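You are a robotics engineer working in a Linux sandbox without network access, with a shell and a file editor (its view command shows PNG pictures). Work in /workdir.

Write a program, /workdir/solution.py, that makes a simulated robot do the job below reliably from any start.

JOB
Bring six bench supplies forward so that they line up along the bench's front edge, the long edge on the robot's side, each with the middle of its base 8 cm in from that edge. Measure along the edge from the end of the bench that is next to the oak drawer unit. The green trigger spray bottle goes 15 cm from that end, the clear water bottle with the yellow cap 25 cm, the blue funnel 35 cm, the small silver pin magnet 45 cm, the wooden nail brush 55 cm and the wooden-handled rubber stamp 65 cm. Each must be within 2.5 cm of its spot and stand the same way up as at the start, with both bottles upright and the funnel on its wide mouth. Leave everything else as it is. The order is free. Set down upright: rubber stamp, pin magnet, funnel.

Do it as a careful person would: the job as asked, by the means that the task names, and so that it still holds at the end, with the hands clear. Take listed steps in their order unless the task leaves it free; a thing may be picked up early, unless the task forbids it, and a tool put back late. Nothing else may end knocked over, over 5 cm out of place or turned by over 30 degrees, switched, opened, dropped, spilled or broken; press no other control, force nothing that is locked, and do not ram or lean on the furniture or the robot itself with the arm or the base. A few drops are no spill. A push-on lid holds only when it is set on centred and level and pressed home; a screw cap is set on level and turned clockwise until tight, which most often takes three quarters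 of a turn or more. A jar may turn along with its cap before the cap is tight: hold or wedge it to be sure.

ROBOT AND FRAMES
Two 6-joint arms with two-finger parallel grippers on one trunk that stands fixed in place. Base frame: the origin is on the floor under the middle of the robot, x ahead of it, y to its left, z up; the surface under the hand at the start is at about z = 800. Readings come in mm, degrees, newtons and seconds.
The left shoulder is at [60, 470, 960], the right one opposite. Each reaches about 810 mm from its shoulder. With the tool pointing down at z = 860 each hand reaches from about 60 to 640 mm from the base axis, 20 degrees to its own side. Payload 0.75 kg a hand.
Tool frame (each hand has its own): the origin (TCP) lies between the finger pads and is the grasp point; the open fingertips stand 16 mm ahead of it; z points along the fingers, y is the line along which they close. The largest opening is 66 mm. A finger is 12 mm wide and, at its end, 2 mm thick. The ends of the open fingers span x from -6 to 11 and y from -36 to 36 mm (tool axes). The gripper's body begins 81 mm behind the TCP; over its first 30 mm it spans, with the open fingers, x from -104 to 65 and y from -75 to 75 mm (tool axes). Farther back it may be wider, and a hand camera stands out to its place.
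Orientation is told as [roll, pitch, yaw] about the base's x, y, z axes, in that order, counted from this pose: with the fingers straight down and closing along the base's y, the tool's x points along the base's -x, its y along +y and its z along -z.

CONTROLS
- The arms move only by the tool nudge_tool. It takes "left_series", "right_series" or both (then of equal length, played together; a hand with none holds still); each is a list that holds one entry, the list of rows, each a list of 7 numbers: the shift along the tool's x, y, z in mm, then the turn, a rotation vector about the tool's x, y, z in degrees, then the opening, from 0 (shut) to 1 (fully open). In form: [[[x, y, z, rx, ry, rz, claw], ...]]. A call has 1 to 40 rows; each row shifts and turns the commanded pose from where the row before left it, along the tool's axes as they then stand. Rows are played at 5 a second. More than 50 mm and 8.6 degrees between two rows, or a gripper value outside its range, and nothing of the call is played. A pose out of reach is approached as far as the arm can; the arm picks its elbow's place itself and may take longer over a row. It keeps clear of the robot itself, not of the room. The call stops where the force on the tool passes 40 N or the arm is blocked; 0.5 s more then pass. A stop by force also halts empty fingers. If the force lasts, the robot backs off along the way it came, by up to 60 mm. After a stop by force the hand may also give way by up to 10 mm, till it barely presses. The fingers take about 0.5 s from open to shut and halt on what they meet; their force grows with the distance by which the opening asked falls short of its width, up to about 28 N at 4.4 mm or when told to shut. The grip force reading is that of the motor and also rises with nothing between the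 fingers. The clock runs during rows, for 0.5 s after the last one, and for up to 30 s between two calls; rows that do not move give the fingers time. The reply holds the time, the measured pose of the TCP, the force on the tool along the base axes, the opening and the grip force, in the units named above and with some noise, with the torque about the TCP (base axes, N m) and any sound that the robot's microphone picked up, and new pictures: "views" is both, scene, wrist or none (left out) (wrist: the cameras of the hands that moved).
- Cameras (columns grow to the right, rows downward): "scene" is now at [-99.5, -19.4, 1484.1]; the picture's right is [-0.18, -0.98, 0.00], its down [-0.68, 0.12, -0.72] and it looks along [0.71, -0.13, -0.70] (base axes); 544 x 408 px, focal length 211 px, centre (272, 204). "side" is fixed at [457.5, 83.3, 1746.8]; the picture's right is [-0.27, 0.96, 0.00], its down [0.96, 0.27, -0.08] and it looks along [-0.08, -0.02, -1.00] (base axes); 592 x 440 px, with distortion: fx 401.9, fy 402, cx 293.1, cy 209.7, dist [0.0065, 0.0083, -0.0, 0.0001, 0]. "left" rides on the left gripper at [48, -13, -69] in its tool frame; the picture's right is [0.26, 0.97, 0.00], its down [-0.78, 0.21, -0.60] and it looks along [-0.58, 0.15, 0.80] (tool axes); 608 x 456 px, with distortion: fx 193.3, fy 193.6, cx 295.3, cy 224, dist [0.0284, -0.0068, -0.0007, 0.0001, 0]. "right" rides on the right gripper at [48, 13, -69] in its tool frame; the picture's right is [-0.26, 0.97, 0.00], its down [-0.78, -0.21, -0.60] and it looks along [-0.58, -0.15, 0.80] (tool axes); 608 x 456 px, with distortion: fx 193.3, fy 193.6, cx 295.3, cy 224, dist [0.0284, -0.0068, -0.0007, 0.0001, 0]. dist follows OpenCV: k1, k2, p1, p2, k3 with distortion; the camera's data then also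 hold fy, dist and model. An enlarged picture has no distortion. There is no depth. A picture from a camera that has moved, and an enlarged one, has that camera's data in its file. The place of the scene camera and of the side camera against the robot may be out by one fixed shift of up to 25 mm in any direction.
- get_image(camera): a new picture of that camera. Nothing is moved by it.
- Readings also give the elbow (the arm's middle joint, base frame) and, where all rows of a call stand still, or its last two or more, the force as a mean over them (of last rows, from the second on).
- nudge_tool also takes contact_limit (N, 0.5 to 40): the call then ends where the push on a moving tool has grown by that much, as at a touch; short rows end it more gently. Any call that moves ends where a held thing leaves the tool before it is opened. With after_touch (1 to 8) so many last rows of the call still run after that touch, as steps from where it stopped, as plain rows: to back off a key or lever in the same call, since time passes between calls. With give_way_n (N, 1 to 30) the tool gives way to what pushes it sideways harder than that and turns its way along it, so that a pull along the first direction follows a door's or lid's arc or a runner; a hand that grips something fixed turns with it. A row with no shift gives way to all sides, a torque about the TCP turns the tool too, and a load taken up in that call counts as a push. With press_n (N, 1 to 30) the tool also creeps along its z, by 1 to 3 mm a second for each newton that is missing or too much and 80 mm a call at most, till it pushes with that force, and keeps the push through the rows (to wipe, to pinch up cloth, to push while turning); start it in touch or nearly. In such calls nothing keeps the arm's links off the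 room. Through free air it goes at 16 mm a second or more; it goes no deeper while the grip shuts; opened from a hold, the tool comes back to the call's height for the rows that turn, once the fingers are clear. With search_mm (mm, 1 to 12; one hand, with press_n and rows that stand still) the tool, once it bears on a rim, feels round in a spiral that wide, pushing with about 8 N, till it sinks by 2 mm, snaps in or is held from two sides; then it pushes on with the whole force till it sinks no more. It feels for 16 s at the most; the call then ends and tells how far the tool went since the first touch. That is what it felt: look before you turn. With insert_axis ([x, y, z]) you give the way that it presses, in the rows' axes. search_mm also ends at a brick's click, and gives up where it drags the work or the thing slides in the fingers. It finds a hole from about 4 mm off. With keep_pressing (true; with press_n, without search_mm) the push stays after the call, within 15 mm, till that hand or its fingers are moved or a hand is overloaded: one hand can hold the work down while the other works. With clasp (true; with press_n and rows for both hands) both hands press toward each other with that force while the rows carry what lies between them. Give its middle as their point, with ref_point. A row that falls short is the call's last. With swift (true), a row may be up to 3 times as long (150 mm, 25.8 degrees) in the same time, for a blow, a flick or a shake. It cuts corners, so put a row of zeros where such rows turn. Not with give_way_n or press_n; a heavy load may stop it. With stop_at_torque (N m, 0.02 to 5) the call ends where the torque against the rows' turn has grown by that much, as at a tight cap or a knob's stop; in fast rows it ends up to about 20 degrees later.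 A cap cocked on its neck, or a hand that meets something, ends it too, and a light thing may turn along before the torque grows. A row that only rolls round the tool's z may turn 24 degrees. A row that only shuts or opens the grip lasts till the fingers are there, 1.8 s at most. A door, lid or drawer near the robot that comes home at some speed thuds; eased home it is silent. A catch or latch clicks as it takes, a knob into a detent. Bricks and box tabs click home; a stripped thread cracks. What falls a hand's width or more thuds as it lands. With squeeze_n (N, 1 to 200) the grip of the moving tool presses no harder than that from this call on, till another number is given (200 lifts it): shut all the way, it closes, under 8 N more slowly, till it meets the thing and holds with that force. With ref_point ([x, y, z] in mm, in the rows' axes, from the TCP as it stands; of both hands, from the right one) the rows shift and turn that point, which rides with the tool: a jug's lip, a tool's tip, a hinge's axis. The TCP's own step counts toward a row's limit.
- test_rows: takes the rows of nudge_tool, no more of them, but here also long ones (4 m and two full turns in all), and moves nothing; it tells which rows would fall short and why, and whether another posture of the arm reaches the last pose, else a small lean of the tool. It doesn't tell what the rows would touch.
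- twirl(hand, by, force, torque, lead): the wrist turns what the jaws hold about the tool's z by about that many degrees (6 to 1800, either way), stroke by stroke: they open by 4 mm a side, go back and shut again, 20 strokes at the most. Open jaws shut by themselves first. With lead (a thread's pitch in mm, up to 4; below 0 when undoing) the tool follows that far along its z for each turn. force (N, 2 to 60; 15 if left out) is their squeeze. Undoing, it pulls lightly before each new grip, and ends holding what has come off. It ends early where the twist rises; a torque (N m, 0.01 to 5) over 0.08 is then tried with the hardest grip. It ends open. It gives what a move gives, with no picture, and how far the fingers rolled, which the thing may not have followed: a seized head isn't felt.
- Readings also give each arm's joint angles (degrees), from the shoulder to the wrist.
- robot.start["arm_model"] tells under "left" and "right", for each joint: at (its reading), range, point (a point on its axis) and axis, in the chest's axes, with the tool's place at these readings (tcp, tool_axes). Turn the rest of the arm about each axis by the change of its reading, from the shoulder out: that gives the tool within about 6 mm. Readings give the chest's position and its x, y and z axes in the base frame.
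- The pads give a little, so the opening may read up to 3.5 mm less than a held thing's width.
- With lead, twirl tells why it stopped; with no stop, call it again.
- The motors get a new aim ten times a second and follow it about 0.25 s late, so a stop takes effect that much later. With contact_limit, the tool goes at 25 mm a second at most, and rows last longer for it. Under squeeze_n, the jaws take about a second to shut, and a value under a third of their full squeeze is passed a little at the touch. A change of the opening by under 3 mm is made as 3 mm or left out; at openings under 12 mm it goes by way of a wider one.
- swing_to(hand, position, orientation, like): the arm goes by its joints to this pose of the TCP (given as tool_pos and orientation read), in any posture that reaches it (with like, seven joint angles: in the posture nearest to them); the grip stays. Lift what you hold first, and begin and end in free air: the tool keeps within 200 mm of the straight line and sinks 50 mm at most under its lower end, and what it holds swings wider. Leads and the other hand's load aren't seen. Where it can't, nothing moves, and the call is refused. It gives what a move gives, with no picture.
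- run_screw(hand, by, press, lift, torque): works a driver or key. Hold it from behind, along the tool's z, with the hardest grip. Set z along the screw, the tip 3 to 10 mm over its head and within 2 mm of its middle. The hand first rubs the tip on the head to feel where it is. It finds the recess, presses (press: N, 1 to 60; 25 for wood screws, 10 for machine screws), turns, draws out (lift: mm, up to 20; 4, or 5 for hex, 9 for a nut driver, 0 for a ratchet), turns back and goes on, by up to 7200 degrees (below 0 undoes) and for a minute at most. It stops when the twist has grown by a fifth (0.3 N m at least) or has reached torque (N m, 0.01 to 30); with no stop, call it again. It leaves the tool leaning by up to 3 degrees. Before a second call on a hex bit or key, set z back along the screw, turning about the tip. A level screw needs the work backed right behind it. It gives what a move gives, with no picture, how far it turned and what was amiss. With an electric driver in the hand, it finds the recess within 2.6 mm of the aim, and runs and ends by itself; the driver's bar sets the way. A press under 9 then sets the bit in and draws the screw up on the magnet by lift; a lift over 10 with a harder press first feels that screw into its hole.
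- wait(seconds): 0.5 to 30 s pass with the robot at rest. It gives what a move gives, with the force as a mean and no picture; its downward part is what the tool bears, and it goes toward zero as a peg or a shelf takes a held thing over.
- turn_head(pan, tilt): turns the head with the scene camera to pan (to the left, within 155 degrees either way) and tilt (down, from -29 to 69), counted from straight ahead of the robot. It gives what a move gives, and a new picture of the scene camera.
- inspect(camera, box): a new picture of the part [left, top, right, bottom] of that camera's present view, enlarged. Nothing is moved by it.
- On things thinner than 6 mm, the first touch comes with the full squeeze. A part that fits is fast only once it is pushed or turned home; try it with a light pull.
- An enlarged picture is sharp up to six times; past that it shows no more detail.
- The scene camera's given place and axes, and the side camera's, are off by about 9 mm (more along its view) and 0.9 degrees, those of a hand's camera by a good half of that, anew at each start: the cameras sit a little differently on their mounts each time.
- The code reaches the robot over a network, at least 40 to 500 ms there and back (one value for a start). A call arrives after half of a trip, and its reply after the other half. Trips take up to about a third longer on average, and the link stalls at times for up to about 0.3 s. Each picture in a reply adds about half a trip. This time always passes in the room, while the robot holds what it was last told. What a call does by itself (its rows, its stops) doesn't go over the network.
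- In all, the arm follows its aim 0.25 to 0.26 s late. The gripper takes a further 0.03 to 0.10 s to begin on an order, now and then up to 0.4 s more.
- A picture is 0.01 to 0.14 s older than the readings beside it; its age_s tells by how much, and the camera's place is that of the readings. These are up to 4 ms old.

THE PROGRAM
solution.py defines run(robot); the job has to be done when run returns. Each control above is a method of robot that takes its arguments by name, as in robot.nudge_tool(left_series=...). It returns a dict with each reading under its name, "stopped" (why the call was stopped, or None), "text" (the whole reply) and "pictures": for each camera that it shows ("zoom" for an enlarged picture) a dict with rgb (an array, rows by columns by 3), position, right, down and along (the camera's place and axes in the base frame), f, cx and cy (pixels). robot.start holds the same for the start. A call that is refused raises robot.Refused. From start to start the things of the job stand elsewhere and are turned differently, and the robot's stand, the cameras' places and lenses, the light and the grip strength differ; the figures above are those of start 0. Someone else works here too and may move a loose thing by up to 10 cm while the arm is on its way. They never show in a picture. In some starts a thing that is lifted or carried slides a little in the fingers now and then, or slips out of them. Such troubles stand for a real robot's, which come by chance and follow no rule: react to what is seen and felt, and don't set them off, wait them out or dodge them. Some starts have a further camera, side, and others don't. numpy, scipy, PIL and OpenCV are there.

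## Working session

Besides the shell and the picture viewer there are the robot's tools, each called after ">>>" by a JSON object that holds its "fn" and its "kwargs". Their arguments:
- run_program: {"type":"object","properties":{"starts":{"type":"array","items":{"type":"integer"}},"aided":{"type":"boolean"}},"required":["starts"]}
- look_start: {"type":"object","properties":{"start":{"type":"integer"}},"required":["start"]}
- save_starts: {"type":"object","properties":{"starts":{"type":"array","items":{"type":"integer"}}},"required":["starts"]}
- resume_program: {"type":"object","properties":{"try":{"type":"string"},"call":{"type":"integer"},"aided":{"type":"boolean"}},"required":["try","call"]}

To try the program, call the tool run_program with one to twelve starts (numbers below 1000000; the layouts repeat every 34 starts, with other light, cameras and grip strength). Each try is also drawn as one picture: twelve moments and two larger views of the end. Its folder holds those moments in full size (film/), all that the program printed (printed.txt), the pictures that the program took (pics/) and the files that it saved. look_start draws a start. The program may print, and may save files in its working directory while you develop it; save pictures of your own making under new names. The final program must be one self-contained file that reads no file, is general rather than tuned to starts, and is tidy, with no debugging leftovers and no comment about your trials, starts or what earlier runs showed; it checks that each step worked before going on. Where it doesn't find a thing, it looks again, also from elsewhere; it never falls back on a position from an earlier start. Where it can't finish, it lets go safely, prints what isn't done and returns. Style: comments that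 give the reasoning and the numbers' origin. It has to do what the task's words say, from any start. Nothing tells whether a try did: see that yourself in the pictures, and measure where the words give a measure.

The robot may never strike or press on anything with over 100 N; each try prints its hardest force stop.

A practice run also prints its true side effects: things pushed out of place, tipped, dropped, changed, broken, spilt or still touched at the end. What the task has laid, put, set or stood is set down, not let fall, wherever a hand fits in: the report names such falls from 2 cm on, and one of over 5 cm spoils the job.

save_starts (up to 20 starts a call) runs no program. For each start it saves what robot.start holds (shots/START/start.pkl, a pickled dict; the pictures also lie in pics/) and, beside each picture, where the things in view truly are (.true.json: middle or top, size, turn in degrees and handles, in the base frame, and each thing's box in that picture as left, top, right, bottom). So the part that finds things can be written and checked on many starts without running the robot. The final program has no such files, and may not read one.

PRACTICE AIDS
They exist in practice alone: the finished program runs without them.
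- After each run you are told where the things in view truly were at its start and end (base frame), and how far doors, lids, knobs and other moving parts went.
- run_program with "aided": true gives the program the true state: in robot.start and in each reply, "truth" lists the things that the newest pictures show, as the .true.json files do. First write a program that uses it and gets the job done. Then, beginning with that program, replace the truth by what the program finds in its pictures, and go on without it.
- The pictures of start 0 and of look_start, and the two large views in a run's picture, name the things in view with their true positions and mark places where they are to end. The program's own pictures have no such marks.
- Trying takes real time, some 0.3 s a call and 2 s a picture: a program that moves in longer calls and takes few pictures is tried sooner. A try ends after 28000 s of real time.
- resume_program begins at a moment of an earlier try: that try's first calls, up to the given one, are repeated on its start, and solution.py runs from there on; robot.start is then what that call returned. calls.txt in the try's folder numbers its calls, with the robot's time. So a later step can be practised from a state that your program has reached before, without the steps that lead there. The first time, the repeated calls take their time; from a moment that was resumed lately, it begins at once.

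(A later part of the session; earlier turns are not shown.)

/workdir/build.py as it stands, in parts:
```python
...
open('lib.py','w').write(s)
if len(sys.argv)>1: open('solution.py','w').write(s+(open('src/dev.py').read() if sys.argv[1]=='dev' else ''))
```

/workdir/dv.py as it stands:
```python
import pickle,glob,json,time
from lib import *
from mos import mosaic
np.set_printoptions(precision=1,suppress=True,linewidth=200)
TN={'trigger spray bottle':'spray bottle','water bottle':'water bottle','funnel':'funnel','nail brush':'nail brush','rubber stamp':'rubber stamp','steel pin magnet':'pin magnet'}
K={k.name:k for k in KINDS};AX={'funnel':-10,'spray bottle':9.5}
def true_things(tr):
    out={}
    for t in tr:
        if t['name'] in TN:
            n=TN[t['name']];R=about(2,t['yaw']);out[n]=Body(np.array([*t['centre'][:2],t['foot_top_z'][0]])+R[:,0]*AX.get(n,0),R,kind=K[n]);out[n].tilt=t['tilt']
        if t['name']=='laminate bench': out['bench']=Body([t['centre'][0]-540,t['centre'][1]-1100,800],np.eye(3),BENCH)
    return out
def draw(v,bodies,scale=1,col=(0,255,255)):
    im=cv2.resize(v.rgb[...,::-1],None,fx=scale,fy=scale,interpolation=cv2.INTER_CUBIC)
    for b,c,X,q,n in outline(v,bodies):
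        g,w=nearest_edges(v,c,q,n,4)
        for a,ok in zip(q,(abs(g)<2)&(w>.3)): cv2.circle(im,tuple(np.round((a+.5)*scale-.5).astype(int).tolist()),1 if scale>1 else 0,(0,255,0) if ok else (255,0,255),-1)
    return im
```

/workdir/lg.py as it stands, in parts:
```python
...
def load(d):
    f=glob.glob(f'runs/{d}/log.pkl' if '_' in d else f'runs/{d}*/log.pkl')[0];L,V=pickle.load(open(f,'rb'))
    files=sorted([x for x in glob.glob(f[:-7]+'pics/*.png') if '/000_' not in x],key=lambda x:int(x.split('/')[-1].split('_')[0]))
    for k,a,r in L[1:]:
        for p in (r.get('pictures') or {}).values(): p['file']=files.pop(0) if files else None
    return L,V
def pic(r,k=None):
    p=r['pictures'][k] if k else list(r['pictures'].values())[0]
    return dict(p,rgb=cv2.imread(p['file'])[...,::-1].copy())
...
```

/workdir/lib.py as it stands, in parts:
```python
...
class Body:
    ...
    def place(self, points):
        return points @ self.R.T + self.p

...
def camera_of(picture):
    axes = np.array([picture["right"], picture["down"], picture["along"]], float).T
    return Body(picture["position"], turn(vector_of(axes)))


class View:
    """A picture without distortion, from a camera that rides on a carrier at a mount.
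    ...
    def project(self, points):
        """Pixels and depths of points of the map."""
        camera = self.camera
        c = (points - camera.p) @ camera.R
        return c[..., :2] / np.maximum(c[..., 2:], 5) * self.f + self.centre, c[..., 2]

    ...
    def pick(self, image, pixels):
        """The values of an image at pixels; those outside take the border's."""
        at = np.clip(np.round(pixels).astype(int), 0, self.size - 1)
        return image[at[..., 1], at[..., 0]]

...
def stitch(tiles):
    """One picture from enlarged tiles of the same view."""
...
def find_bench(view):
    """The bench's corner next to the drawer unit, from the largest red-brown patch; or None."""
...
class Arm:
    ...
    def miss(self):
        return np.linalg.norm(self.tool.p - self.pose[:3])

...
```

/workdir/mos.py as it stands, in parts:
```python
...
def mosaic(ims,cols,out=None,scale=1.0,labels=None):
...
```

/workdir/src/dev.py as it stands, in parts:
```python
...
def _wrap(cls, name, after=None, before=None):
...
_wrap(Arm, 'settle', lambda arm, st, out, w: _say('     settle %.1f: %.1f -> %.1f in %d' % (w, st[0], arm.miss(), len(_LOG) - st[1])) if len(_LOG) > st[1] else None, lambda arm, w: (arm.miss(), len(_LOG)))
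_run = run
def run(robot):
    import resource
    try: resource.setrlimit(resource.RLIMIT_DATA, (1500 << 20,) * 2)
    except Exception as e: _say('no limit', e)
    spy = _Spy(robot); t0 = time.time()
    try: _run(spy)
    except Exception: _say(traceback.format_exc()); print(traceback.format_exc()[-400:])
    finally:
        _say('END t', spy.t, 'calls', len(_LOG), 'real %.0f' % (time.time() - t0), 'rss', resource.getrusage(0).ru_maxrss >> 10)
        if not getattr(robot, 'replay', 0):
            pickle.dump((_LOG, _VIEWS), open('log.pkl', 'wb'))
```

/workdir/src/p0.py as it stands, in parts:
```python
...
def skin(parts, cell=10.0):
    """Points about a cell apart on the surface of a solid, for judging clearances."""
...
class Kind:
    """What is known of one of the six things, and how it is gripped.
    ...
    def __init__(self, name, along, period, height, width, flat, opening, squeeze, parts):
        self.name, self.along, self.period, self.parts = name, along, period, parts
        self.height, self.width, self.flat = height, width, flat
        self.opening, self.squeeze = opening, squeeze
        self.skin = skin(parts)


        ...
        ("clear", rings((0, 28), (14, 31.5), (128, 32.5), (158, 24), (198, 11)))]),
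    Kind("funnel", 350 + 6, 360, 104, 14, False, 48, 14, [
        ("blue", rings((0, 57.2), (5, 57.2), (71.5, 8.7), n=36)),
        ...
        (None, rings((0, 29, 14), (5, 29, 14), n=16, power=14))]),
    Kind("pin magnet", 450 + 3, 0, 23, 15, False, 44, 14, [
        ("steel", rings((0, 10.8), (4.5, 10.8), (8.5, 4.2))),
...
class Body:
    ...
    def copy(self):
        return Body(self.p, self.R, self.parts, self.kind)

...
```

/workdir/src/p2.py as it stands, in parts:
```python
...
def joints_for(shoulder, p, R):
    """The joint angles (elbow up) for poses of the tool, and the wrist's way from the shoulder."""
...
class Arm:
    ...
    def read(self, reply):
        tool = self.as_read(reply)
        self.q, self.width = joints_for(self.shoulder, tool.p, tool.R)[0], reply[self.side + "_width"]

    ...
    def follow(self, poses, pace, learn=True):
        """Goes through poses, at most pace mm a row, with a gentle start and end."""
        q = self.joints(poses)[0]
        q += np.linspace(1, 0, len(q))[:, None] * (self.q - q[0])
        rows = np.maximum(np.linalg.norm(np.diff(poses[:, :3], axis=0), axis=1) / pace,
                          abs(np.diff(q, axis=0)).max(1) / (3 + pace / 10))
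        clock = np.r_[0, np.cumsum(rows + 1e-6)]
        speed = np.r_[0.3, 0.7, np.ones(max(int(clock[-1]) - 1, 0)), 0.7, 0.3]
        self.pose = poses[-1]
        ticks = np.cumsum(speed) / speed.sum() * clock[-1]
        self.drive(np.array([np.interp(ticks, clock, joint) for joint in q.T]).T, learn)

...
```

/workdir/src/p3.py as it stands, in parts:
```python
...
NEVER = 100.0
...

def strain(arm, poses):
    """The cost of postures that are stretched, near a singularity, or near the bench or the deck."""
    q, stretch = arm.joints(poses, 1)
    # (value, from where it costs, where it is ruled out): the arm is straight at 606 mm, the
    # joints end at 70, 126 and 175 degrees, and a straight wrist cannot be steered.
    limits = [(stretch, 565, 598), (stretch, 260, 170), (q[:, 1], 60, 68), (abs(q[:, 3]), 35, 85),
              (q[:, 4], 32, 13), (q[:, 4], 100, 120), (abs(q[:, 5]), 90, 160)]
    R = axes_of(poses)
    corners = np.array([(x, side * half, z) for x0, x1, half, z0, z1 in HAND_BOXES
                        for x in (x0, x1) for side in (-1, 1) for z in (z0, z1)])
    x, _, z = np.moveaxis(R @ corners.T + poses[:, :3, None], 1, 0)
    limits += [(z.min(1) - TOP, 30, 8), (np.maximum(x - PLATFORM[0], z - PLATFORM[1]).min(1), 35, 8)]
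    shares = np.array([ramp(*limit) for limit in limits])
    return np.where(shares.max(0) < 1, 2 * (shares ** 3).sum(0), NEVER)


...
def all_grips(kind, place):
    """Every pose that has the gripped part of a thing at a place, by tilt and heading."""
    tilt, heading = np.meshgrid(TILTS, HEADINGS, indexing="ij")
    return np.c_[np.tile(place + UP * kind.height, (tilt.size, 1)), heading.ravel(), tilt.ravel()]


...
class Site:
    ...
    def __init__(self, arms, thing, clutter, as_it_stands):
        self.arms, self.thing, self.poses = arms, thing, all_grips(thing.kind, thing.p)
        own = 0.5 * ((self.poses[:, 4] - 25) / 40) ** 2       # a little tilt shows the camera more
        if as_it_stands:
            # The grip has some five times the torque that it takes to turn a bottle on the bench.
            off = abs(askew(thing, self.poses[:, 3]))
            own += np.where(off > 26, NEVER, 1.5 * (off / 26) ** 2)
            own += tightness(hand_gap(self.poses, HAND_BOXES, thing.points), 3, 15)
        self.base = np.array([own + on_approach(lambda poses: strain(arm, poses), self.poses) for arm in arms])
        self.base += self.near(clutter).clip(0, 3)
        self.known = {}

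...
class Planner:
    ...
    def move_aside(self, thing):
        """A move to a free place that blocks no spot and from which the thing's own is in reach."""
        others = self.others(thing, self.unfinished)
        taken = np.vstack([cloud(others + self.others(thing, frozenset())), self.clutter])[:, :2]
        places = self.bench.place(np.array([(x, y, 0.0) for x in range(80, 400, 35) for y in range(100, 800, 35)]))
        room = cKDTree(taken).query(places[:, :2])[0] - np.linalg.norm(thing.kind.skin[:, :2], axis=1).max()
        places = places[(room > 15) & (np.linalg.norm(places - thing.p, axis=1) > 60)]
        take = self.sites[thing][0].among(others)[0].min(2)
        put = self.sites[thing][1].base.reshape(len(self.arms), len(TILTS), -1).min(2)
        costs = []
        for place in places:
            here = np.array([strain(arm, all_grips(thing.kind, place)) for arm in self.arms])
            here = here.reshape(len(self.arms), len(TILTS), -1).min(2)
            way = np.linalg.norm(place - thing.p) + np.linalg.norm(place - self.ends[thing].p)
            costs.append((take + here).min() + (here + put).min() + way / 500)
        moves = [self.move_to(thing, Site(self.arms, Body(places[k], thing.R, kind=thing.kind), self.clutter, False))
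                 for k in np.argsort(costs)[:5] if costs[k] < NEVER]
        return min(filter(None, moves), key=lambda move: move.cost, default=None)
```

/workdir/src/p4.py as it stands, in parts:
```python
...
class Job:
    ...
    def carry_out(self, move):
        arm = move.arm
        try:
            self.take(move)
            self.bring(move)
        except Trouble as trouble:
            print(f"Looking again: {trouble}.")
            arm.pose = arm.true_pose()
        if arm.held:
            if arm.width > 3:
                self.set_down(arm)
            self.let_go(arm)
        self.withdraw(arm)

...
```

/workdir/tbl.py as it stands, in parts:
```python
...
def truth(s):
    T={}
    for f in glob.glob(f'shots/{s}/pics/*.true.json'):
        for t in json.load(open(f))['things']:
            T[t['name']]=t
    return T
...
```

View /workdir/v/a.png

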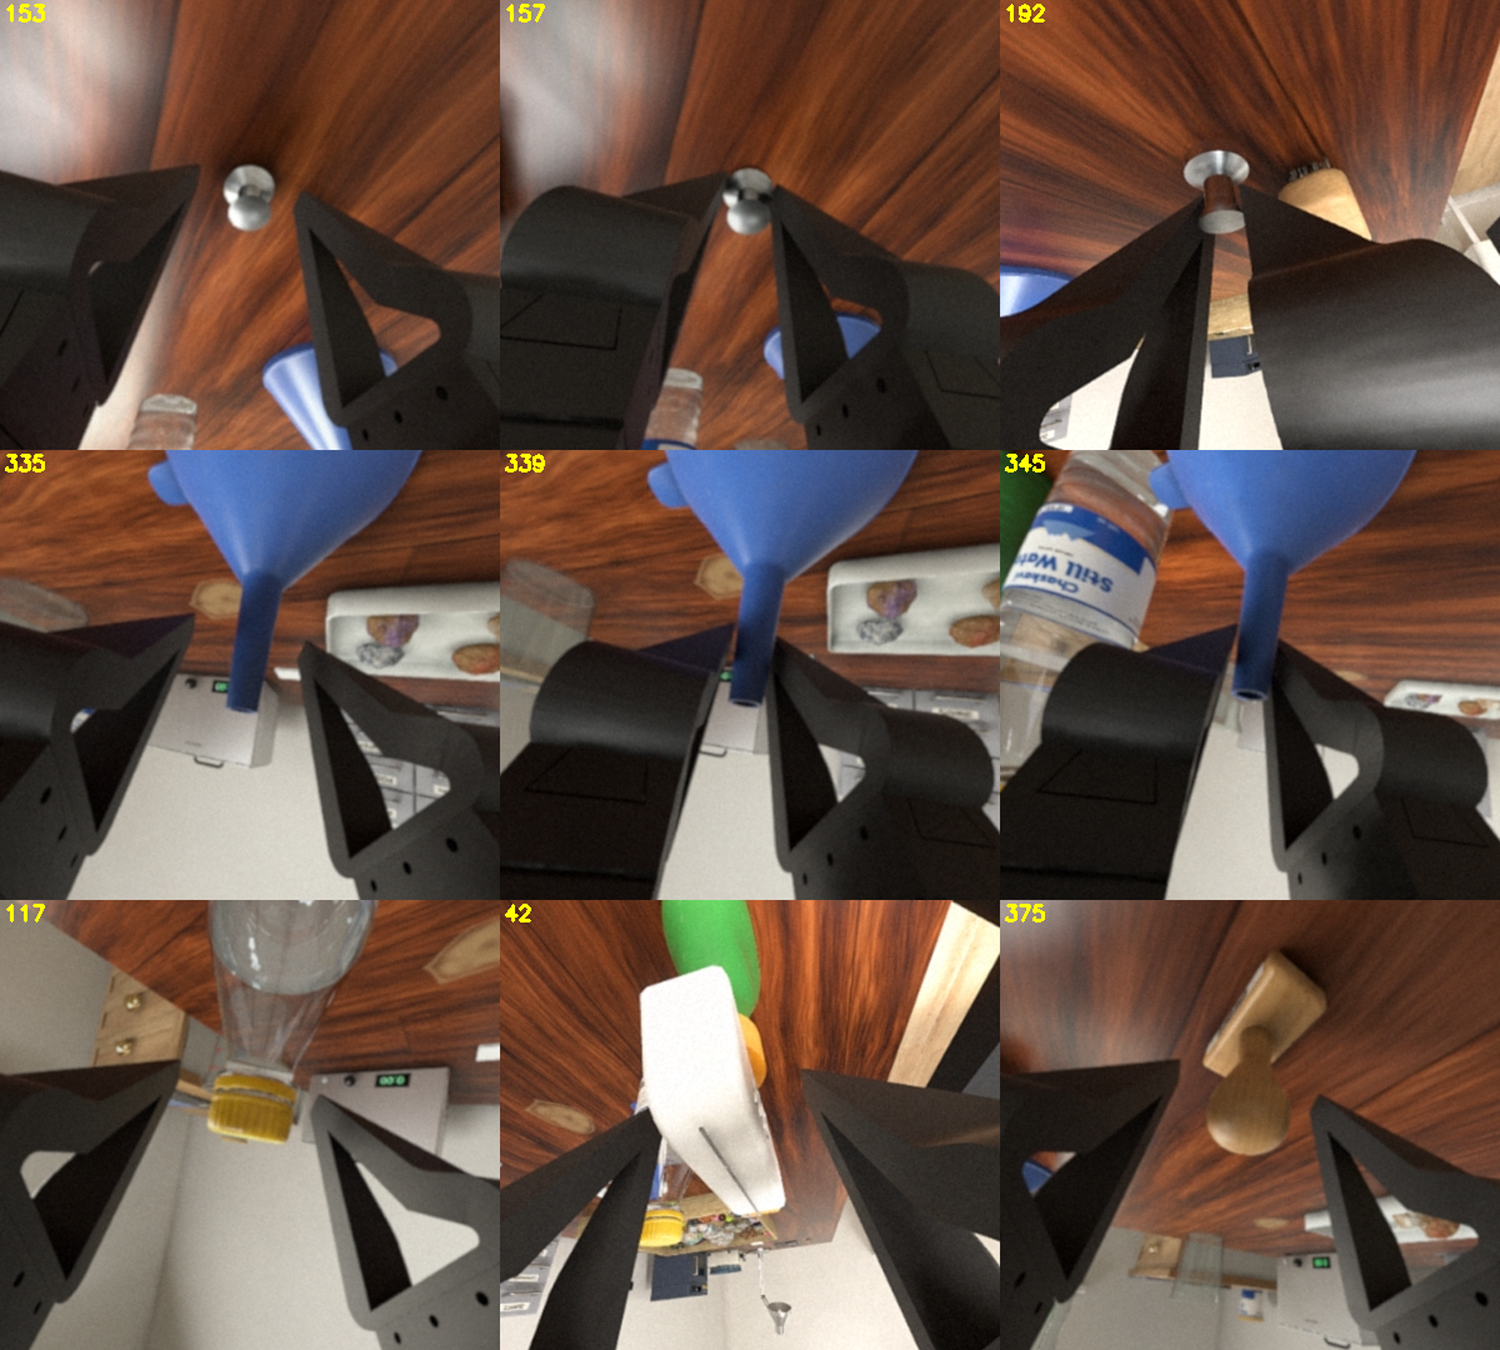

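```bash
cd /workdir && python3 - <<'EOF'
s=open('src/p0.py').read()
s=s.replace('Kind("pin magnet", 450 + 3, 0, 23, 15,','Kind("pin magnet", 450 + 3, 0, 28, 15,')
s=s.replace('Kind("funnel", 350 + 6, 360, 104, 14, False, 48, 14,','Kind("funnel", 350 + 6, 360, 100, 14, False, 48, 22,')
s=s.replace("        self.skin = skin(parts)\n","        self.skin, self.heavy = skin(parts), name.endswith(\"bottle\")\n")
open('src/p0.py','w').write(s)
s=open('src/p3.py').read()
s=s.replace("def strain(arm, poses):","def strain(arm, poses, heavy=False):")
s=s.replace("limits = [(stretch, 565, 598), (stretch, 260, 170), (q[:, 1], 60, 68), (abs(q[:, 3]), 35, 85),\n              (q[:, 4], 32, 13), (q[:, 4], 100, 120), (abs(q[:, 5]), 90, 160)]",
 "limits = [(stretch, 480 if heavy else 540, 598), (stretch, 260, 170), (q[:, 1], 60, 68), (abs(q[:, 3]), 35, 150),\n              (q[:, 4], 35, 15), (q[:, 4], 100, 120), (abs(q[:, 5]), 90, 160)]")
s=s.replace("return np.where(shares.max(0) < 1, 2 * (shares ** 3).sum(0), NEVER)","return np.where(shares.max(0) < 1, 3 * (shares ** 3).sum(0), NEVER)")
s=s.replace("lambda poses: strain(arm, poses), self.poses)","lambda poses: strain(arm, poses, thing.kind.heavy), self.poses)")
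s=s.replace("strain(arm, all_grips(thing.kind, place))","strain(arm, all_grips(thing.kind, place), thing.kind.heavy)")
open('src/p3.py','w').write(s)
s=open('src/p2.py').read()
s=s.replace('''                          abs(np.diff(q, axis=0)).max(1) / (3 + pace / 10))''','''                          abs(np.diff(q, axis=0) * [1, 1.5, 1.5, 1, 1, 1]).max(1) / (1.5 + pace / 7))''')
open('src/p2.py','w').write(s)
s=open('src/dev.py').read()
s=s.replace("_run = run\n","""_DRIVES = []
_wrap(Arm, 'drive', lambda arm, st, out, path, learn=True: _DRIVES.append((len(_LOG) - 1, arm.side, st, path, arm.q, joints_for(arm.shoulder, arm.command.p, arm.command.R)[0], arm.sense.copy(), arm.held and arm.held.kind.name, learn)), lambda arm, *a, **k: arm.q)
_run = run
""")
s=s.replace("pickle.dump((_LOG, _VIEWS), open('log.pkl', 'wb'))","pickle.dump((_LOG, _VIEWS), open('log.pkl', 'wb')); pickle.dump(_DRIVES, open('drives.pkl', 'wb'))")
open('src/dev.py','w').write(s)
s=open('src/p4.py').read()
s=s.replace('''print(f"Looking again: {trouble}.")''','''print(f"Looking again: {trouble}."[:110])''')
open('src/p4.py','w').write(s)
EOF
python3 build.py dev; export OMP_NUM_THREADS=1 OPENBLAS_NUM_THREADS=1; timeout 300 python3 t6.py 0 8
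```

```text
0 7s sprR t40 90>30 c0.8|watR t50 40>-10 c2.2|magL t20 -20>-20 c1.1|funL t40 -20>-30 c2.6|staL t20 0>10 c3.1|bruL t10 80>50 c2.2
1 7s sprR t40 80>30 c1.2|bruL t20 -90>-90 c0.2|magL t0 -110>-90 c1.5|watR t50 30>-10 c1.7|staL t20 -70>-80 c1.6|funL t60 -60>-120 c3.3
2 5s staL t30 -50>-80 c0.9|sprR t40 80>30 c1.0|watR t50 30>-10 c1.8|bruL t0 -90>-130 c1.7|magL t10 -90>-80 c0.8|funL t40 -50>-90 c2.1
3 5s sprR t40 90>30 c0.8|bruL t10 -90>-90 c0.9|magL t0 -90>-90 c1.2|watR t50 40>-10 c2.2|staL t20 -70>-80 c1.4|funL t40 -30>-90 c2.2
4 5s bruL t20 -90>-100 c0.3|magL t10 -110>-90 c1.2|watR t50 30>20 c1.4|staL t20 -20>-90 c1.3|sprR t50 70>60 c3.3|funL t60 -60>-120 c3.4
5 5s watR t50 40>30 c2.0|staL t20 -70>-70 c0.6|sprR t50 70>20 c4.1|bruL t30 -80>30 c3.1|magL t10 -80>-90 c0.7|funL t40 -30>-90 c2.2
6 8s sprR t40 80>30 c1.1|magL t20 10>10 c0.7|staL t20 -60>-60 c0.5|funL t50 -10>20 c3.7|watL t70 -60>-90 c9.1|bruL t40 -70>10 c5.5
7 4s watR t40 40>30 c1.0|bruL t10 -90>-90 c0.4|sprR t30 90>40 c0.9|magL t10 -110>-90 c1.1|funL t40 -50>-90 c2.0|staL t20 -80>-90 c2.6
```

>>> {"fn": "run_program", "kwargs": {"starts": [0,1,5,22], "aided": true}}

```text
start 0: the program ran to its end; ended at 443 s after 291 calls; force stops 0; side effects: none; picture: runs/009_start0/film.png
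truly, at the start (base frame, mm): nail brush middle [438.0, 161.0, 817.0], turned -90.0 degrees; laminate bench middle [810.0, 750.0, 400.0], turned -90.0 degrees; rubber stamp middle [488.0, 177.0, 839.0], turned -90.0 degrees; steel pin magnet middle [618.0, 276.0, 813.0], turned 164.0 degrees; trigger spray bottle middle [487.0, -179.0, 912.0], turned -90.0 degrees; water bottle middle [550.0, -10.0, 906.0], turned -90.0 degrees; funnel middle [669.0, 150.0, 862.0], turned 0.0 degrees; spray bottle trigger middle [487.0, -148.0, 980.0], turned to -0.0 degrees (shut 0.0, open 20.0); lid middle [550.0, -10.0, 1010.0], turned -90.0 degrees
truly, at the end (base frame, mm): nail brush middle [350.0, 198.0, 817.0], turned -127.0 degrees; laminate bench middle [810.0, 750.0, 400.0], turned -90.0 degrees; rubber stamp middle [350.0, 295.0, 839.0], turned -79.0 degrees; steel pin magnet middle [348.0, 99.0, 813.0], turned 144.0 degrees; trigger spray bottle middle [358.0, -195.0, 912.0], turned -150.0 degrees; water bottle middle [344.0, -109.0, 906.0], turned -150.0 degrees; funnel middle [359.0, -1.0, 862.0], turned -2.0 degrees; spray bottle trigger middle [384.0, -179.0, 980.0], turned to -0.0 degrees (shut 0.0, open 20.0); lid middle [344.0, -109.0, 1010.0], turned -150.0 degrees; big amethyst cluster middle [612.0, 527.0, 829.0], turned -90.0 degrees; pale amethyst middle [659.0, 509.0, 829.0], turned -90.0 degrees; small bismuth bar middle [603.0, 599.0, 812.0], turned -90.0 degrees; long dark amethyst middle [655.0, 559.0, 824.0], turned -90.0 degrees; bismuth crystal middle [622.0, 606.0, 816.0], turned -90.0 degrees; small dark amethyst middle [683.0, 501.0, 818.0], turned -90.0 degrees
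truly, parts that move: spray bottle trigger turns from 0 (shut) to 20 (open) degrees: -0 at the start, -0 to -0 on the way, -0 at the end
Looking again: the left arm stopped: stopped in row 13 (left hand): the held thing left the tool; the commande

start 1: the program ran to its end; ended at 535 s after 263 calls; force stops 0; side effects: none; picture: runs/009_start1/film.png
truly, at the start (base frame, mm): nail brush middle [372.0, 85.0, 817.0], turned -90.0 degrees; laminate bench middle [810.0, 700.0, 400.0], turned -90.0 degrees; rubber stamp middle [585.0, 244.0, 839.0], turned -90.0 degrees; steel pin magnet middle [497.0, 188.0, 813.0], turned 177.0 degrees; trigger spray bottle middle [536.0, -201.0, 912.0], turned -90.0 degrees; water bottle middle [550.0, -60.0, 906.0], turned -90.0 degrees; funnel middle [650.0, 70.0, 862.0], turned -90.0 degrees; lid middle [550.0, -60.0, 1010.0], turned -90.0 degrees; spray bottle trigger middle [536.0, -170.0, 980.0], turned to -0.0 degrees (shut 0.0, open 20.0)
truly, at the end (base frame, mm): nail brush middle [333.0, 150.0, 817.0], turned -90.0 degrees; laminate bench middle [810.0, 700.0, 400.0], turned -90.0 degrees; rubber stamp middle [335.0, 247.0, 839.0], turned -161.0 degrees; steel pin magnet middle [334.0, 53.0, 813.0], turned -165.0 degrees; trigger spray bottle middle [344.0, -248.0, 912.0], turned -149.0 degrees; water bottle middle [331.0, -159.0, 906.0], turned -130.0 degrees; funnel middle [324.0, -57.0, 862.0], turned -140.0 degrees; spray bottle trigger middle [371.0, -233.0, 980.0], turned to -0.0 degrees (shut 0.0, open 20.0); lid middle [331.0, -159.0, 1010.0], turned -130.0 degrees; big amethyst cluster middle [612.0, 477.0, 829.0], turned -90.0 degrees; pale amethyst middle [659.0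, 459.0, 829.0], turned -90.0 degrees; long dark amethyst middle [655.0, 509.0, 824.0], turned -90.0 degrees
truly, parts that move: spray bottle trigger turns from 0 (shut) to 20 (open) degrees: -0 at the start, -0 to -0 on the way, -0 at the end

start 5: the program ran to its end; ended at 455 s after 306 calls; force stops 1, the hardest at 40 N; side effects: none; picture: runs/009_start5/film.png
truly, at the start (base frame, mm): nail brush middle [411.0, 138.0, 817.0], turned -90.0 degrees; laminate bench middle [810.0, 750.0, 400.0], turned -90.0 degrees; rubber stamp middle [606.0, 404.0, 839.0], turned -90.0 degrees; steel pin magnet middle [478.0, 120.0, 813.0], turned 124.0 degrees; trigger spray bottle middle [623.0, -160.0, 912.0], turned -90.0 degrees; water bottle middle [550.0, -10.0, 906.0], turned -90.0 degrees; funnel middle [650.0, 120.0, 862.0], turned -90.0 degrees; lid middle [550.0, -10.0, 1010.0], turned -90.0 degrees; spray bottle trigger middle [623.0, -129.0, 980.0], turned to -0.0 degrees (shut 0.0, open 20.0)
truly, at the end (base frame, mm): nail brush middle [352.0, 197.0, 817.0], turned -127.0 degrees; laminate bench middle [810.0, 750.0, 400.0], turned -90.0 degrees; rubber stamp middle [353.0, 292.0, 839.0], turned -89.0 degrees; steel pin magnet middle [348.0, 99.0, 813.0], turned 133.0 degrees; trigger spray bottle middle [356.0, -206.0, 912.0], turned -160.0 degrees; water bottle middle [350.0, -109.0, 906.0], turned -110.0 degrees; funnel middle [342.0, -6.0, 862.0], turned -152.0 degrees; spray bottle trigger middle [385.0, -196.0, 980.0], turned to -0.0 degrees (shut 0.0, open 20.0); lid middle [350.0, -109.0, 1010.0], turned -110.0 degrees; big amethyst cluster middle [612.0, 527.0, 829.0], turned -90.0 degrees; pale amethyst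 middle [659.0, 509.0, 829.0], turned -90.0 degrees; long dark amethyst middle [655.0, 559.0, 824.0], turned -90.0 degrees
truly, parts that move: spray bottle trigger turns from 0 (shut) to 20 (open) degrees: -0 at the start, -0 to -0 on the way, -0 at the end; ultrasonic bath timer knob turns from 0 (shut) to 270 (open) degrees: 0 at the start, 0 to 0 on the way, 0 at the end; ultrasonic bath power button slides from 0 (shut) to 2 (open) mm: -0 at the start, -0 to -0 on the way, -0 at the end
Looking again: the right arm stopped: stopped in row 4 (right hand): the force on the tool passed its limit at

start 22: the program ran to its end; ended at 461 s after 265 calls; force stops 0; side effects: none; picture: runs/009_start22/film.png
truly, at the start (base frame, mm): nail brush middle [546.0, 53.0, 817.0], turned -90.0 degrees; laminate bench middle [810.0, 700.0, 400.0], turned -90.0 degrees; rubber stamp middle [520.0, 314.0, 839.0], turned -90.0 degrees; steel pin magnet middle [444.0, 46.0, 813.0], turned -125.0 degrees; trigger spray bottle middle [465.0, -113.0, 912.0], turned -90.0 degrees; water bottle middle [550.0, -60.0, 906.0], turned -90.0 degrees; funnel middle [650.0, 70.0, 862.0], turned -90.0 degrees; spray bottle trigger middle [465.0, -82.0, 980.0], turned to -0.0 degrees (shut 0.0, open 20.0); lid middle [550.0, -60.0, 1010.0], turned -90.0 degrees
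truly, at the end (base frame, mm): nail brush middle [354.0, 145.0, 817.0], turned -13.0 degrees; laminate bench middle [810.0, 700.0, 400.0], turned -90.0 degrees; rubber stamp middle [352.0, 246.0, 839.0], turned -89.0 degrees; steel pin magnet middle [346.0, 53.0, 813.0], turned -103.0 degrees; trigger spray bottle middle [355.0, -246.0, 912.0], turned -130.0 degrees; water bottle middle [350.0, -151.0, 907.0], turned -139.0 degrees; funnel middle [353.0, -57.0, 863.0], turned -101.0 degrees; spray bottle trigger middle [375.0, -223.0, 980.0], turned to -0.0 degrees (shut 0.0, open 20.0); lid middle [350.0, -152.0, 1010.0], turned -139.0 degrees; big amethyst cluster middle [612.0, 477.0, 829.0], turned -90.0 degrees; pale amethyst middle [659.0, 459.0, 829.0], turned -90.0 degrees; long dark amethyst middle [655.0, 509.0, 824.0], turned -90.0 degrees
truly, parts that move: spray bottle trigger turns from 0 (shut) to 20 (open) degrees: -0 at the start, -0 to -0 on the way, -0 at the end
```

```bash
cd /workdir; cat > sm.sh <<'EOF'
# short summary of runs: sm.sh 009
for d in runs/$1*; do echo "== $d"; grep -E 'MOVE|!!|TROUB|gripped|down@|END|Trace|Error' $d/dev.txt | sed 's/  */ /g; s/\[ /[/g; s/(the readings.*//; s/; the commanded.*//; s/ miss.*//' | awk '/^MOVE/{printf "\n%s %s %s %s", $1,$3,$4,$5; next} {printf " |%s",$0}' | cut -c1-260; echo; grep survey $d/dev.txt | sed -n '1p;$p' | sed 's/  */ /g; s/\[ /[/g'; done
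EOF
bash sm.sh 009
```

```text
== runs/009_start0

MOVE@29 spray bottle right | gripped w 23.8 | down@61 z 2.4 calls 3
MOVE@70 pin magnet left | gripped w 12.4 | down@97 z -3.1 calls 5
MOVE@106 water bottle right | gripped w 28.4 | down@144 z -0.8 calls 3
MOVE@153 funnel left [667.5 | gripped w 16.7 | down@184 z 0.1 calls 5
MOVE@193 rubber stamp left | gripped w 28.4 | down@222 z 4.6 calls 3
MOVE@231 nail brush left | gripped w 35.3 |!! call 251 stopped in row 13 (left hand): the held thing left the tool | TROUBLE in drive the left arm stopped: stopped in row 13 (left hand): the held thing left the tool
MOVE@260 nail brush left | gripped w 35.6 | down@282 z -1.0 calls 3 |END t 441.4 calls 292 real 608 rss 195

survey@23 spray [220 163] e[3 2] water MISSING funne [391 502] e[2 2] nail [169 513] e[1 2] rubbe [219 529] e[1 2] pin m [351 629] e[3 3] clutter 387
survey@291 spray [81 152] e[1 2] water [84 244] e[10 3] funne [80 351] e[1 2] nail [81 550] e[1 2] rubbe [81 648] e[1 3] pin m [80 451] e[2 2] clutter 323
== runs/009_start1

MOVE@29 nail brush left | gripped w 35.3 | down@54 z -0.7 calls 4
MOVE@63 spray bottle right | gripped w 24.1 | down@92 z -0.1 calls 3
MOVE@101 pin magnet left | gripped w 14.4 | down@135 z -5.1 calls 5
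MOVE@144 water bottle right | gripped w 28.4 | down@173 z -0.6 calls 4
MOVE@182 rubber stamp left | gripped w 27.7 | down@209 z 3.0 calls 2
MOVE@218 funnel left [650.4 | gripped w 16.2 | down@254 z -1.0 calls 4 |END t 529.9 calls 264 real 685 rss 193

survey@23 spray [285 190] e[19 1] water [299 340] e[19 0] funne [399 480] e[19 0] nail [120 486] e[18 1] rubbe [333 645] e[18 1] pin m [245 589] e[18 1] clutter 217
survey@263 spray [84 146] e[19 -1] water [79 241] e[18 0] funne [79 350] e[18 1] nail [81 551] e[18 1] rubbe [82 648] e[17 1] pin m [82 454] e[18 1] clutter 281
== runs/009_start22

MOVE@29 pin magnet left | gripped w 12.1 | down@63 z -5.5 calls 5
MOVE@72 spray bottle right | gripped w 23.8 | down@99 z 2.4 calls 2
MOVE@108 water bottle right | gripped w 27.7 | down@135 z -1.9 calls 3
MOVE@144 rubber stamp left | gripped w 26.9 | down@178 z 4.5 calls 4
MOVE@187 nail brush left | gripped w 35.5 | down@217 z 0.5 calls 3
MOVE@226 funnel left [662.4 | gripped w 16.0 | down@256 z -0.9 calls 3 |END t 457.9 calls 266 real 612 rss 193

survey@23 spray [197 277] e[2 -1] water MISSING funne [386 482] e[6 2] nail [280 454] e[4 1] rubbe [255 720] e[5 6] pin m [176 448] e[2 2] clutter 397
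survey@265 spray [78 145] e[-1 -2] water [81 245] e[1 -4] funne [84 353] e[-1 0] nail [84 548] e[0 3] rubbe [83 650] e[1 4] pin m [77 455] e[1 2] clutter 305
== runs/009_start5

MOVE@29 water bottle right | gripped w 28.2 | down@56 z 0.8 calls 2
MOVE@65 rubber stamp left | gripped w 26.7 | down@97 z 2.6 calls 2
MOVE@106 spray bottle right | gripped w 23.8 |!! call 130 stopped in row 4 (right hand): the force on the tool passed its limit at 40 N  | TROUBLE in drive the right arm stopped: stopped in row 4 (right hand): the force on the tool passed its limit at 40 N  | 
MOVE@143 spray bottle right | gripped w 23.8 | down@185 z 2.6 calls 3
MOVE@194 pin magnet left | gripped w 12.6 | down@226 z -2.9 calls 5
MOVE@235 funnel left [658. | gripped w 16.7 | down@261 z -0.4 calls 4
MOVE@270 nail brush left | gripped w 35.4 | down@297 z -0.0 calls 4 |END t 454.5 calls 307 real 607 rss 193

survey@23 spray [357 183] e[4 2] water [281 342] e[1 2] funne [381 482] e[1 2] nail [142 490] e[1 2] rubbe [335 755] e[-1 1] pin m [209 472] e[1 2] clutter 259
survey@306 spray [78 142] e[1 1] water [80 244] e[0 3] funne [81 351] e[0 2] nail [82 549] e[0 2] rubbe [83 645] e[0 3] pin m [79 451] e[1 2] clutter 341
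```

```bash
cd /workdir && cat >> lg.py <<'EOF'
def surveys(d):
    """(call, picture, truth) of each 4x survey of a run"""
    if d.startswith('005'):
        L=pickle.load(open(f'runs/{d}/log.pkl','rb'))
        return [(0,stitch([r['pictures']['zoom'] for t,c,r in L if t=='tile']),true_things([r for t,c,r in L if t=='head'][0]['truth']))]
    L,V=load(d);out=[];run=[];T={}
    for n,(k,a,r) in enumerate(L+[('end',{},{})]):
        if k=='inspect' and a['camera']=='scene' and a['box'][2]-a['box'][0]<150:
            run.append(r);T.update(true_things(r.get('truth') or []))
        elif run: out.append((n-1,stitch([pic(x) for x in run]),dict(T)));run=[]
    return out
EOF
python3 - <<'EOF'
from lg import *
ims=[]
for d in ('009_start1','009_start22'):
    n,p,T=surveys(d)[0];v=View(p,camera_of(p));b=find_bench(v);print(v.size)
    ims.append(draw(v,[b])[:780,250:1450])
    for y in (100,300,500):
        X=b.place(np.array([[0,y+d,z] for z in np.arange(64,-40,-8.) for d in range(-40,40,2)]));q,_=v.project(X)
        l=np.array([v.pick(c,q).reshape(13,-1).mean(1) for c in v.logs]);print(d,y,' '.join('%d/%d/%d'%(100*(r-g),100*(g-b_),np.exp(g)) for r,g,b_ in l.T))
mosaic(ims,2,'v/a.png',.8)
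EOF
```

```text
Traceback (most recent call last):
  File "<stdin>", line 4, in <module>
  File "/workdir/lg.py", line 33, in surveys
    L,V=load(d);out=[];run=[];T={}
        ~~~~^^^
  File "/workdir/lg.py", line 5, in load
    f=glob.glob(f'runs/{d}/log.pkl' if '_' in d else f'runs/{d}*/log.pkl')[0];L,V=pickle.load(open(f,'rb'))
      ~~~~~~~~~~~~~~~~~~~~~~~~~~~~~~~~~~~~~~~~~~~~~~~~~~~~~~~~~~~~~~~~~~~~^^^
IndexError: list index out of range
```

View /workdir/v/a.png

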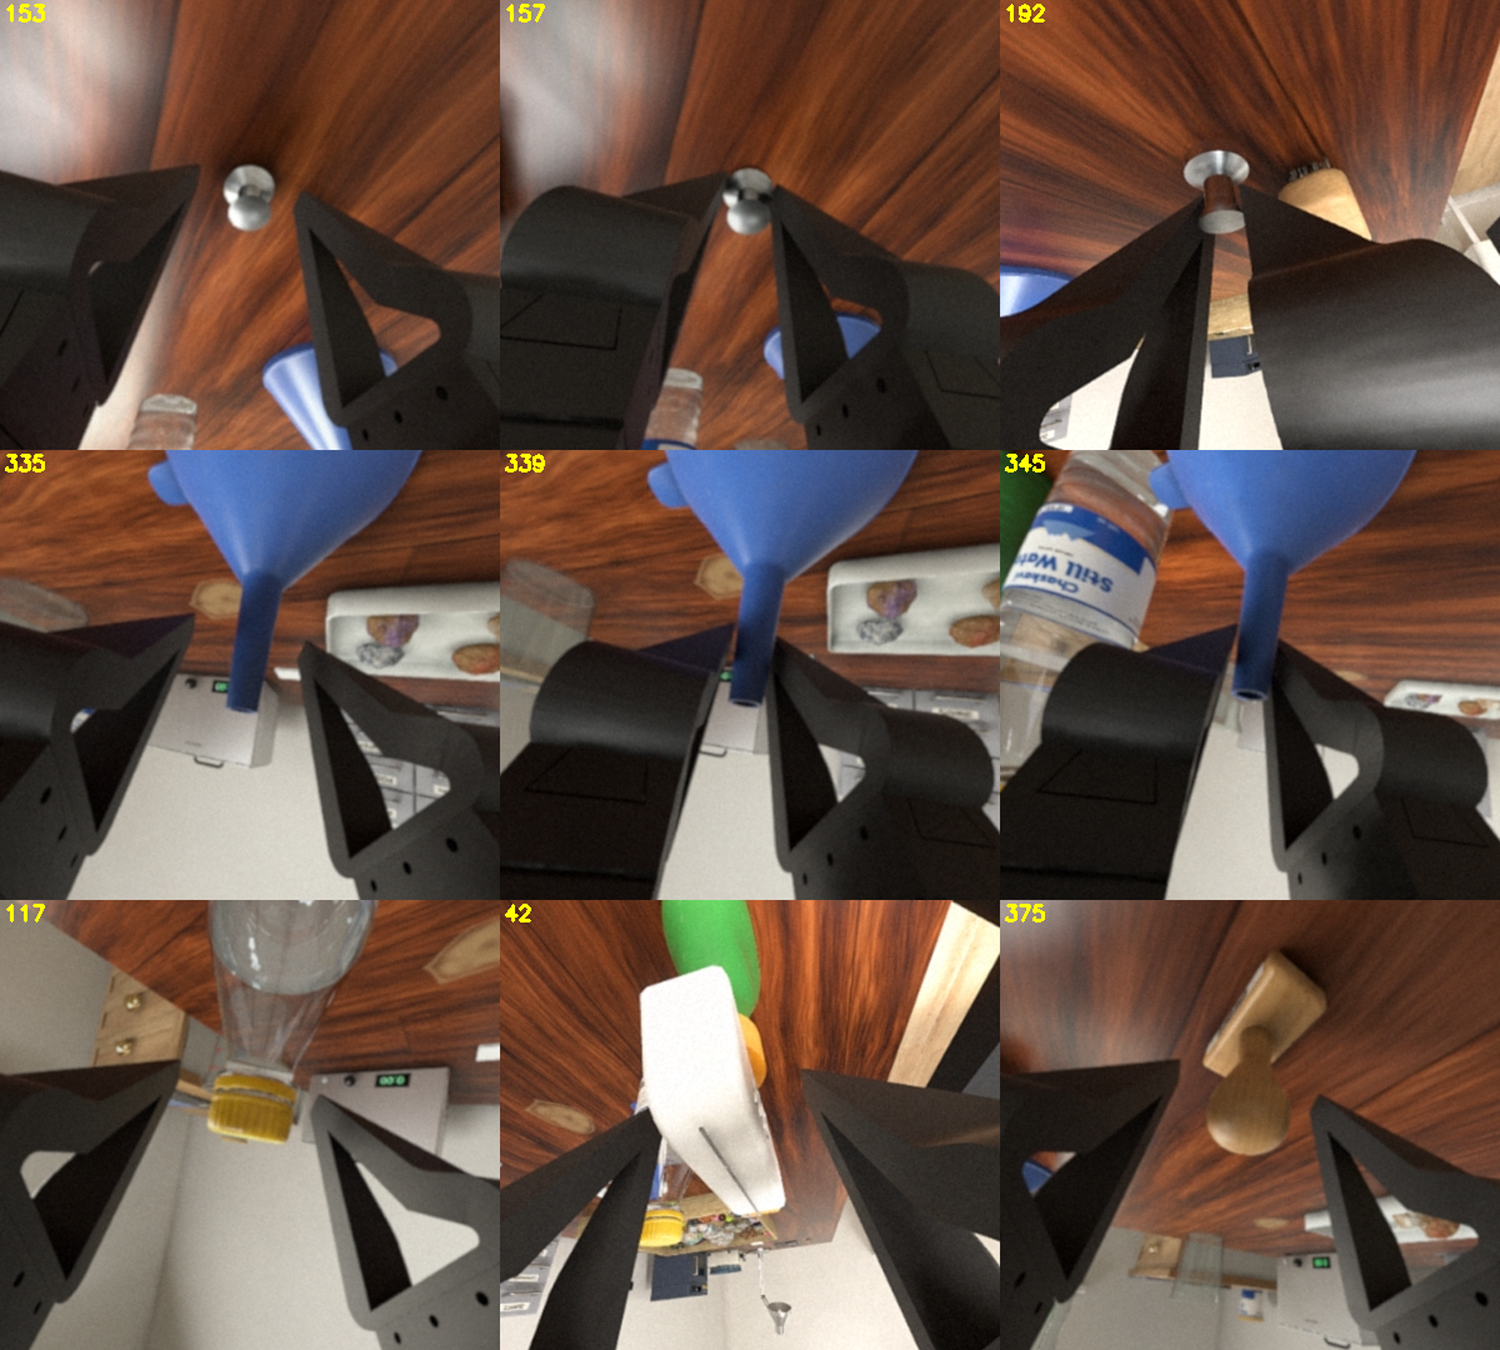

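```bash
cd /workdir && ls -la runs/009_start1 | head -12; tail -2 runs/009_start1/dev.txt | cut -c1-200; tail -8 src/dev.py
```

```text
total 1476
drwxr-xr-x  4 agent agent    4096 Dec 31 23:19 .
drwxr-xr-x 17 agent agent    4096 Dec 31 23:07 ..
-rw-r--r--  1 agent agent    5692 Jan  1  1970 calls.txt
-rw-r--r--  1 agent agent    7199 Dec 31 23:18 dev.txt
drwxr-xr-x  2 agent agent    4096 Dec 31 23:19 film
-rw-r--r--  1 agent agent 1395491 Jan  1  1970 film.png
drwxr-xr-x  2 agent agent   12288 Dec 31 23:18 pics
-rw-r--r--  1 agent agent       0 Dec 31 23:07 printed.txt
-rw-r--r--  1 agent agent   69887 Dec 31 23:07 solution.py
survey@263 spray [ 84 146] e[19 -1] water [ 79 241] e[18  0] funne [ 79 350] e[18  1] nail  [ 81 551] e[18  1] rubbe [ 82 648] e[17  1] pin m [ 82 454] e[18  1] clutter 281
END t 529.9 calls 264 real 685 rss 193
    except Exception as e: _say('no limit', e)
    spy = _Spy(robot); t0 = time.time()
    try: _run(spy)
    except Exception: _say(traceback.format_exc()); print(traceback.format_exc()[-400:])
    finally:
        _say('END t', spy.t, 'calls', len(_LOG), 'real %.0f' % (time.time() - t0), 'rss', resource.getrusage(0).ru_maxrss >> 10)
        if not getattr(robot, 'replay', 0):
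            pickle.dump((_LOG, _VIEWS), open('log.pkl', 'wb')); pickle.dump(_DRIVES, open('drives.pkl', 'wb'))
```

```bash
cd /workdir && python3 - <<'EOF'
s=open('src/dev.py').read()
s=s.replace("        if not getattr(robot, 'replay', 0):\n            pickle","        pickle")
open('src/dev.py','w').write(s)
s=open('lg.py').read()
s=s[:s.index('def surveys')]+'''def fpic(f):
    j={k:np.array(v) if isinstance(v,list) else v for k,v in json.load(open(f[:-4]+'.json')).items()};j['rgb']=cv2.imread(f)[...,::-1].copy();return j
def files(d): return sorted([x for x in glob.glob(f'runs/{d}/pics/*.png') if '/000_' not in x],key=lambda x:int(x.split('/')[-1].split('_')[0]))
def surveys(d):
    """lists of tile files of each 4x survey of a run"""
    out=[];run=[]
    for f in files(d)+['']:
        if 'zoom' in f and 700<json.load(open(f[:-4]+'.json'))['f']<1000: run.append(f)
        elif run: out.append(run);run=[]
    return out
def stitched(fs): return stitch([fpic(f) for f in fs])
def truth0(d):
    import tbl;return true_things(tbl.truth(int(d.split('start')[1])%34).values())
'''
open('lg.py','w').write(s)
EOF
python3 - <<'EOF'
from lg import *
ims=[]
for d in ('009_start1','009_start22'):
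    p=stitched(surveys(d)[0]);v=View(p,camera_of(p));b=find_bench(v);print(v.size)
    ims.append(draw(v,[b])[:780,250:1450])
    for y in (100,300,500):
        X=b.place(np.array([[0,y+d,z] for z in np.arange(64,-40,-8.) for d in range(-40,40,2)]));q,_=v.project(X)
        l=np.array([v.pick(c,q).reshape(13,-1).mean(1) for c in v.logs]);print(d,y,' '.join('%d/%d/%d'%(100*(r-g),100*(g-b_),np.exp(g)) for r,g,b_ in l.T))
mosaic(ims,2,'v/a.png',.8)
EOF
```

```text
[1600  800]
009_start1 100 59/34/80 62/41/87 62/45/98 61/36/81 45/23/83 40/32/63 41/32/64 44/35/69 32/28/85 18/20/91 18/20/92 18/21/93 18/21/91
009_start1 300 58/34/80 61/40/84 62/46/91 62/46/93 46/26/97 47/37/69 47/38/70 47/37/68 32/32/94 26/30/125 26/30/126 26/30/126 27/30/126
009_start1 500 65/43/67 61/33/56 64/37/61 67/45/65 52/33/82 48/36/66 45/32/59 44/32/57 36/34/83 29/33/111 29/33/113 29/33/110 29/33/111
[1600  800]
009_start22 100 62/52/126 62/52/121 62/42/105 60/38/105 61/38/101 61/41/108 61/46/126 61/42/113 52/27/117 46/30/66 45/31/68 48/33/73 49/36/78
009_start22 300 55/30/108 55/28/102 57/32/110 56/30/105 58/33/110 59/39/115 60/46/122 58/46/132 43/28/156 52/37/83 52/40/88 52/39/85 51/37/79
009_start22 500 70/51/91 69/55/98 70/42/77 69/56/93 70/51/88 69/40/73 68/43/83 70/47/85 50/29/131 51/36/88 50/33/80 46/31/69 48/34/73
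```

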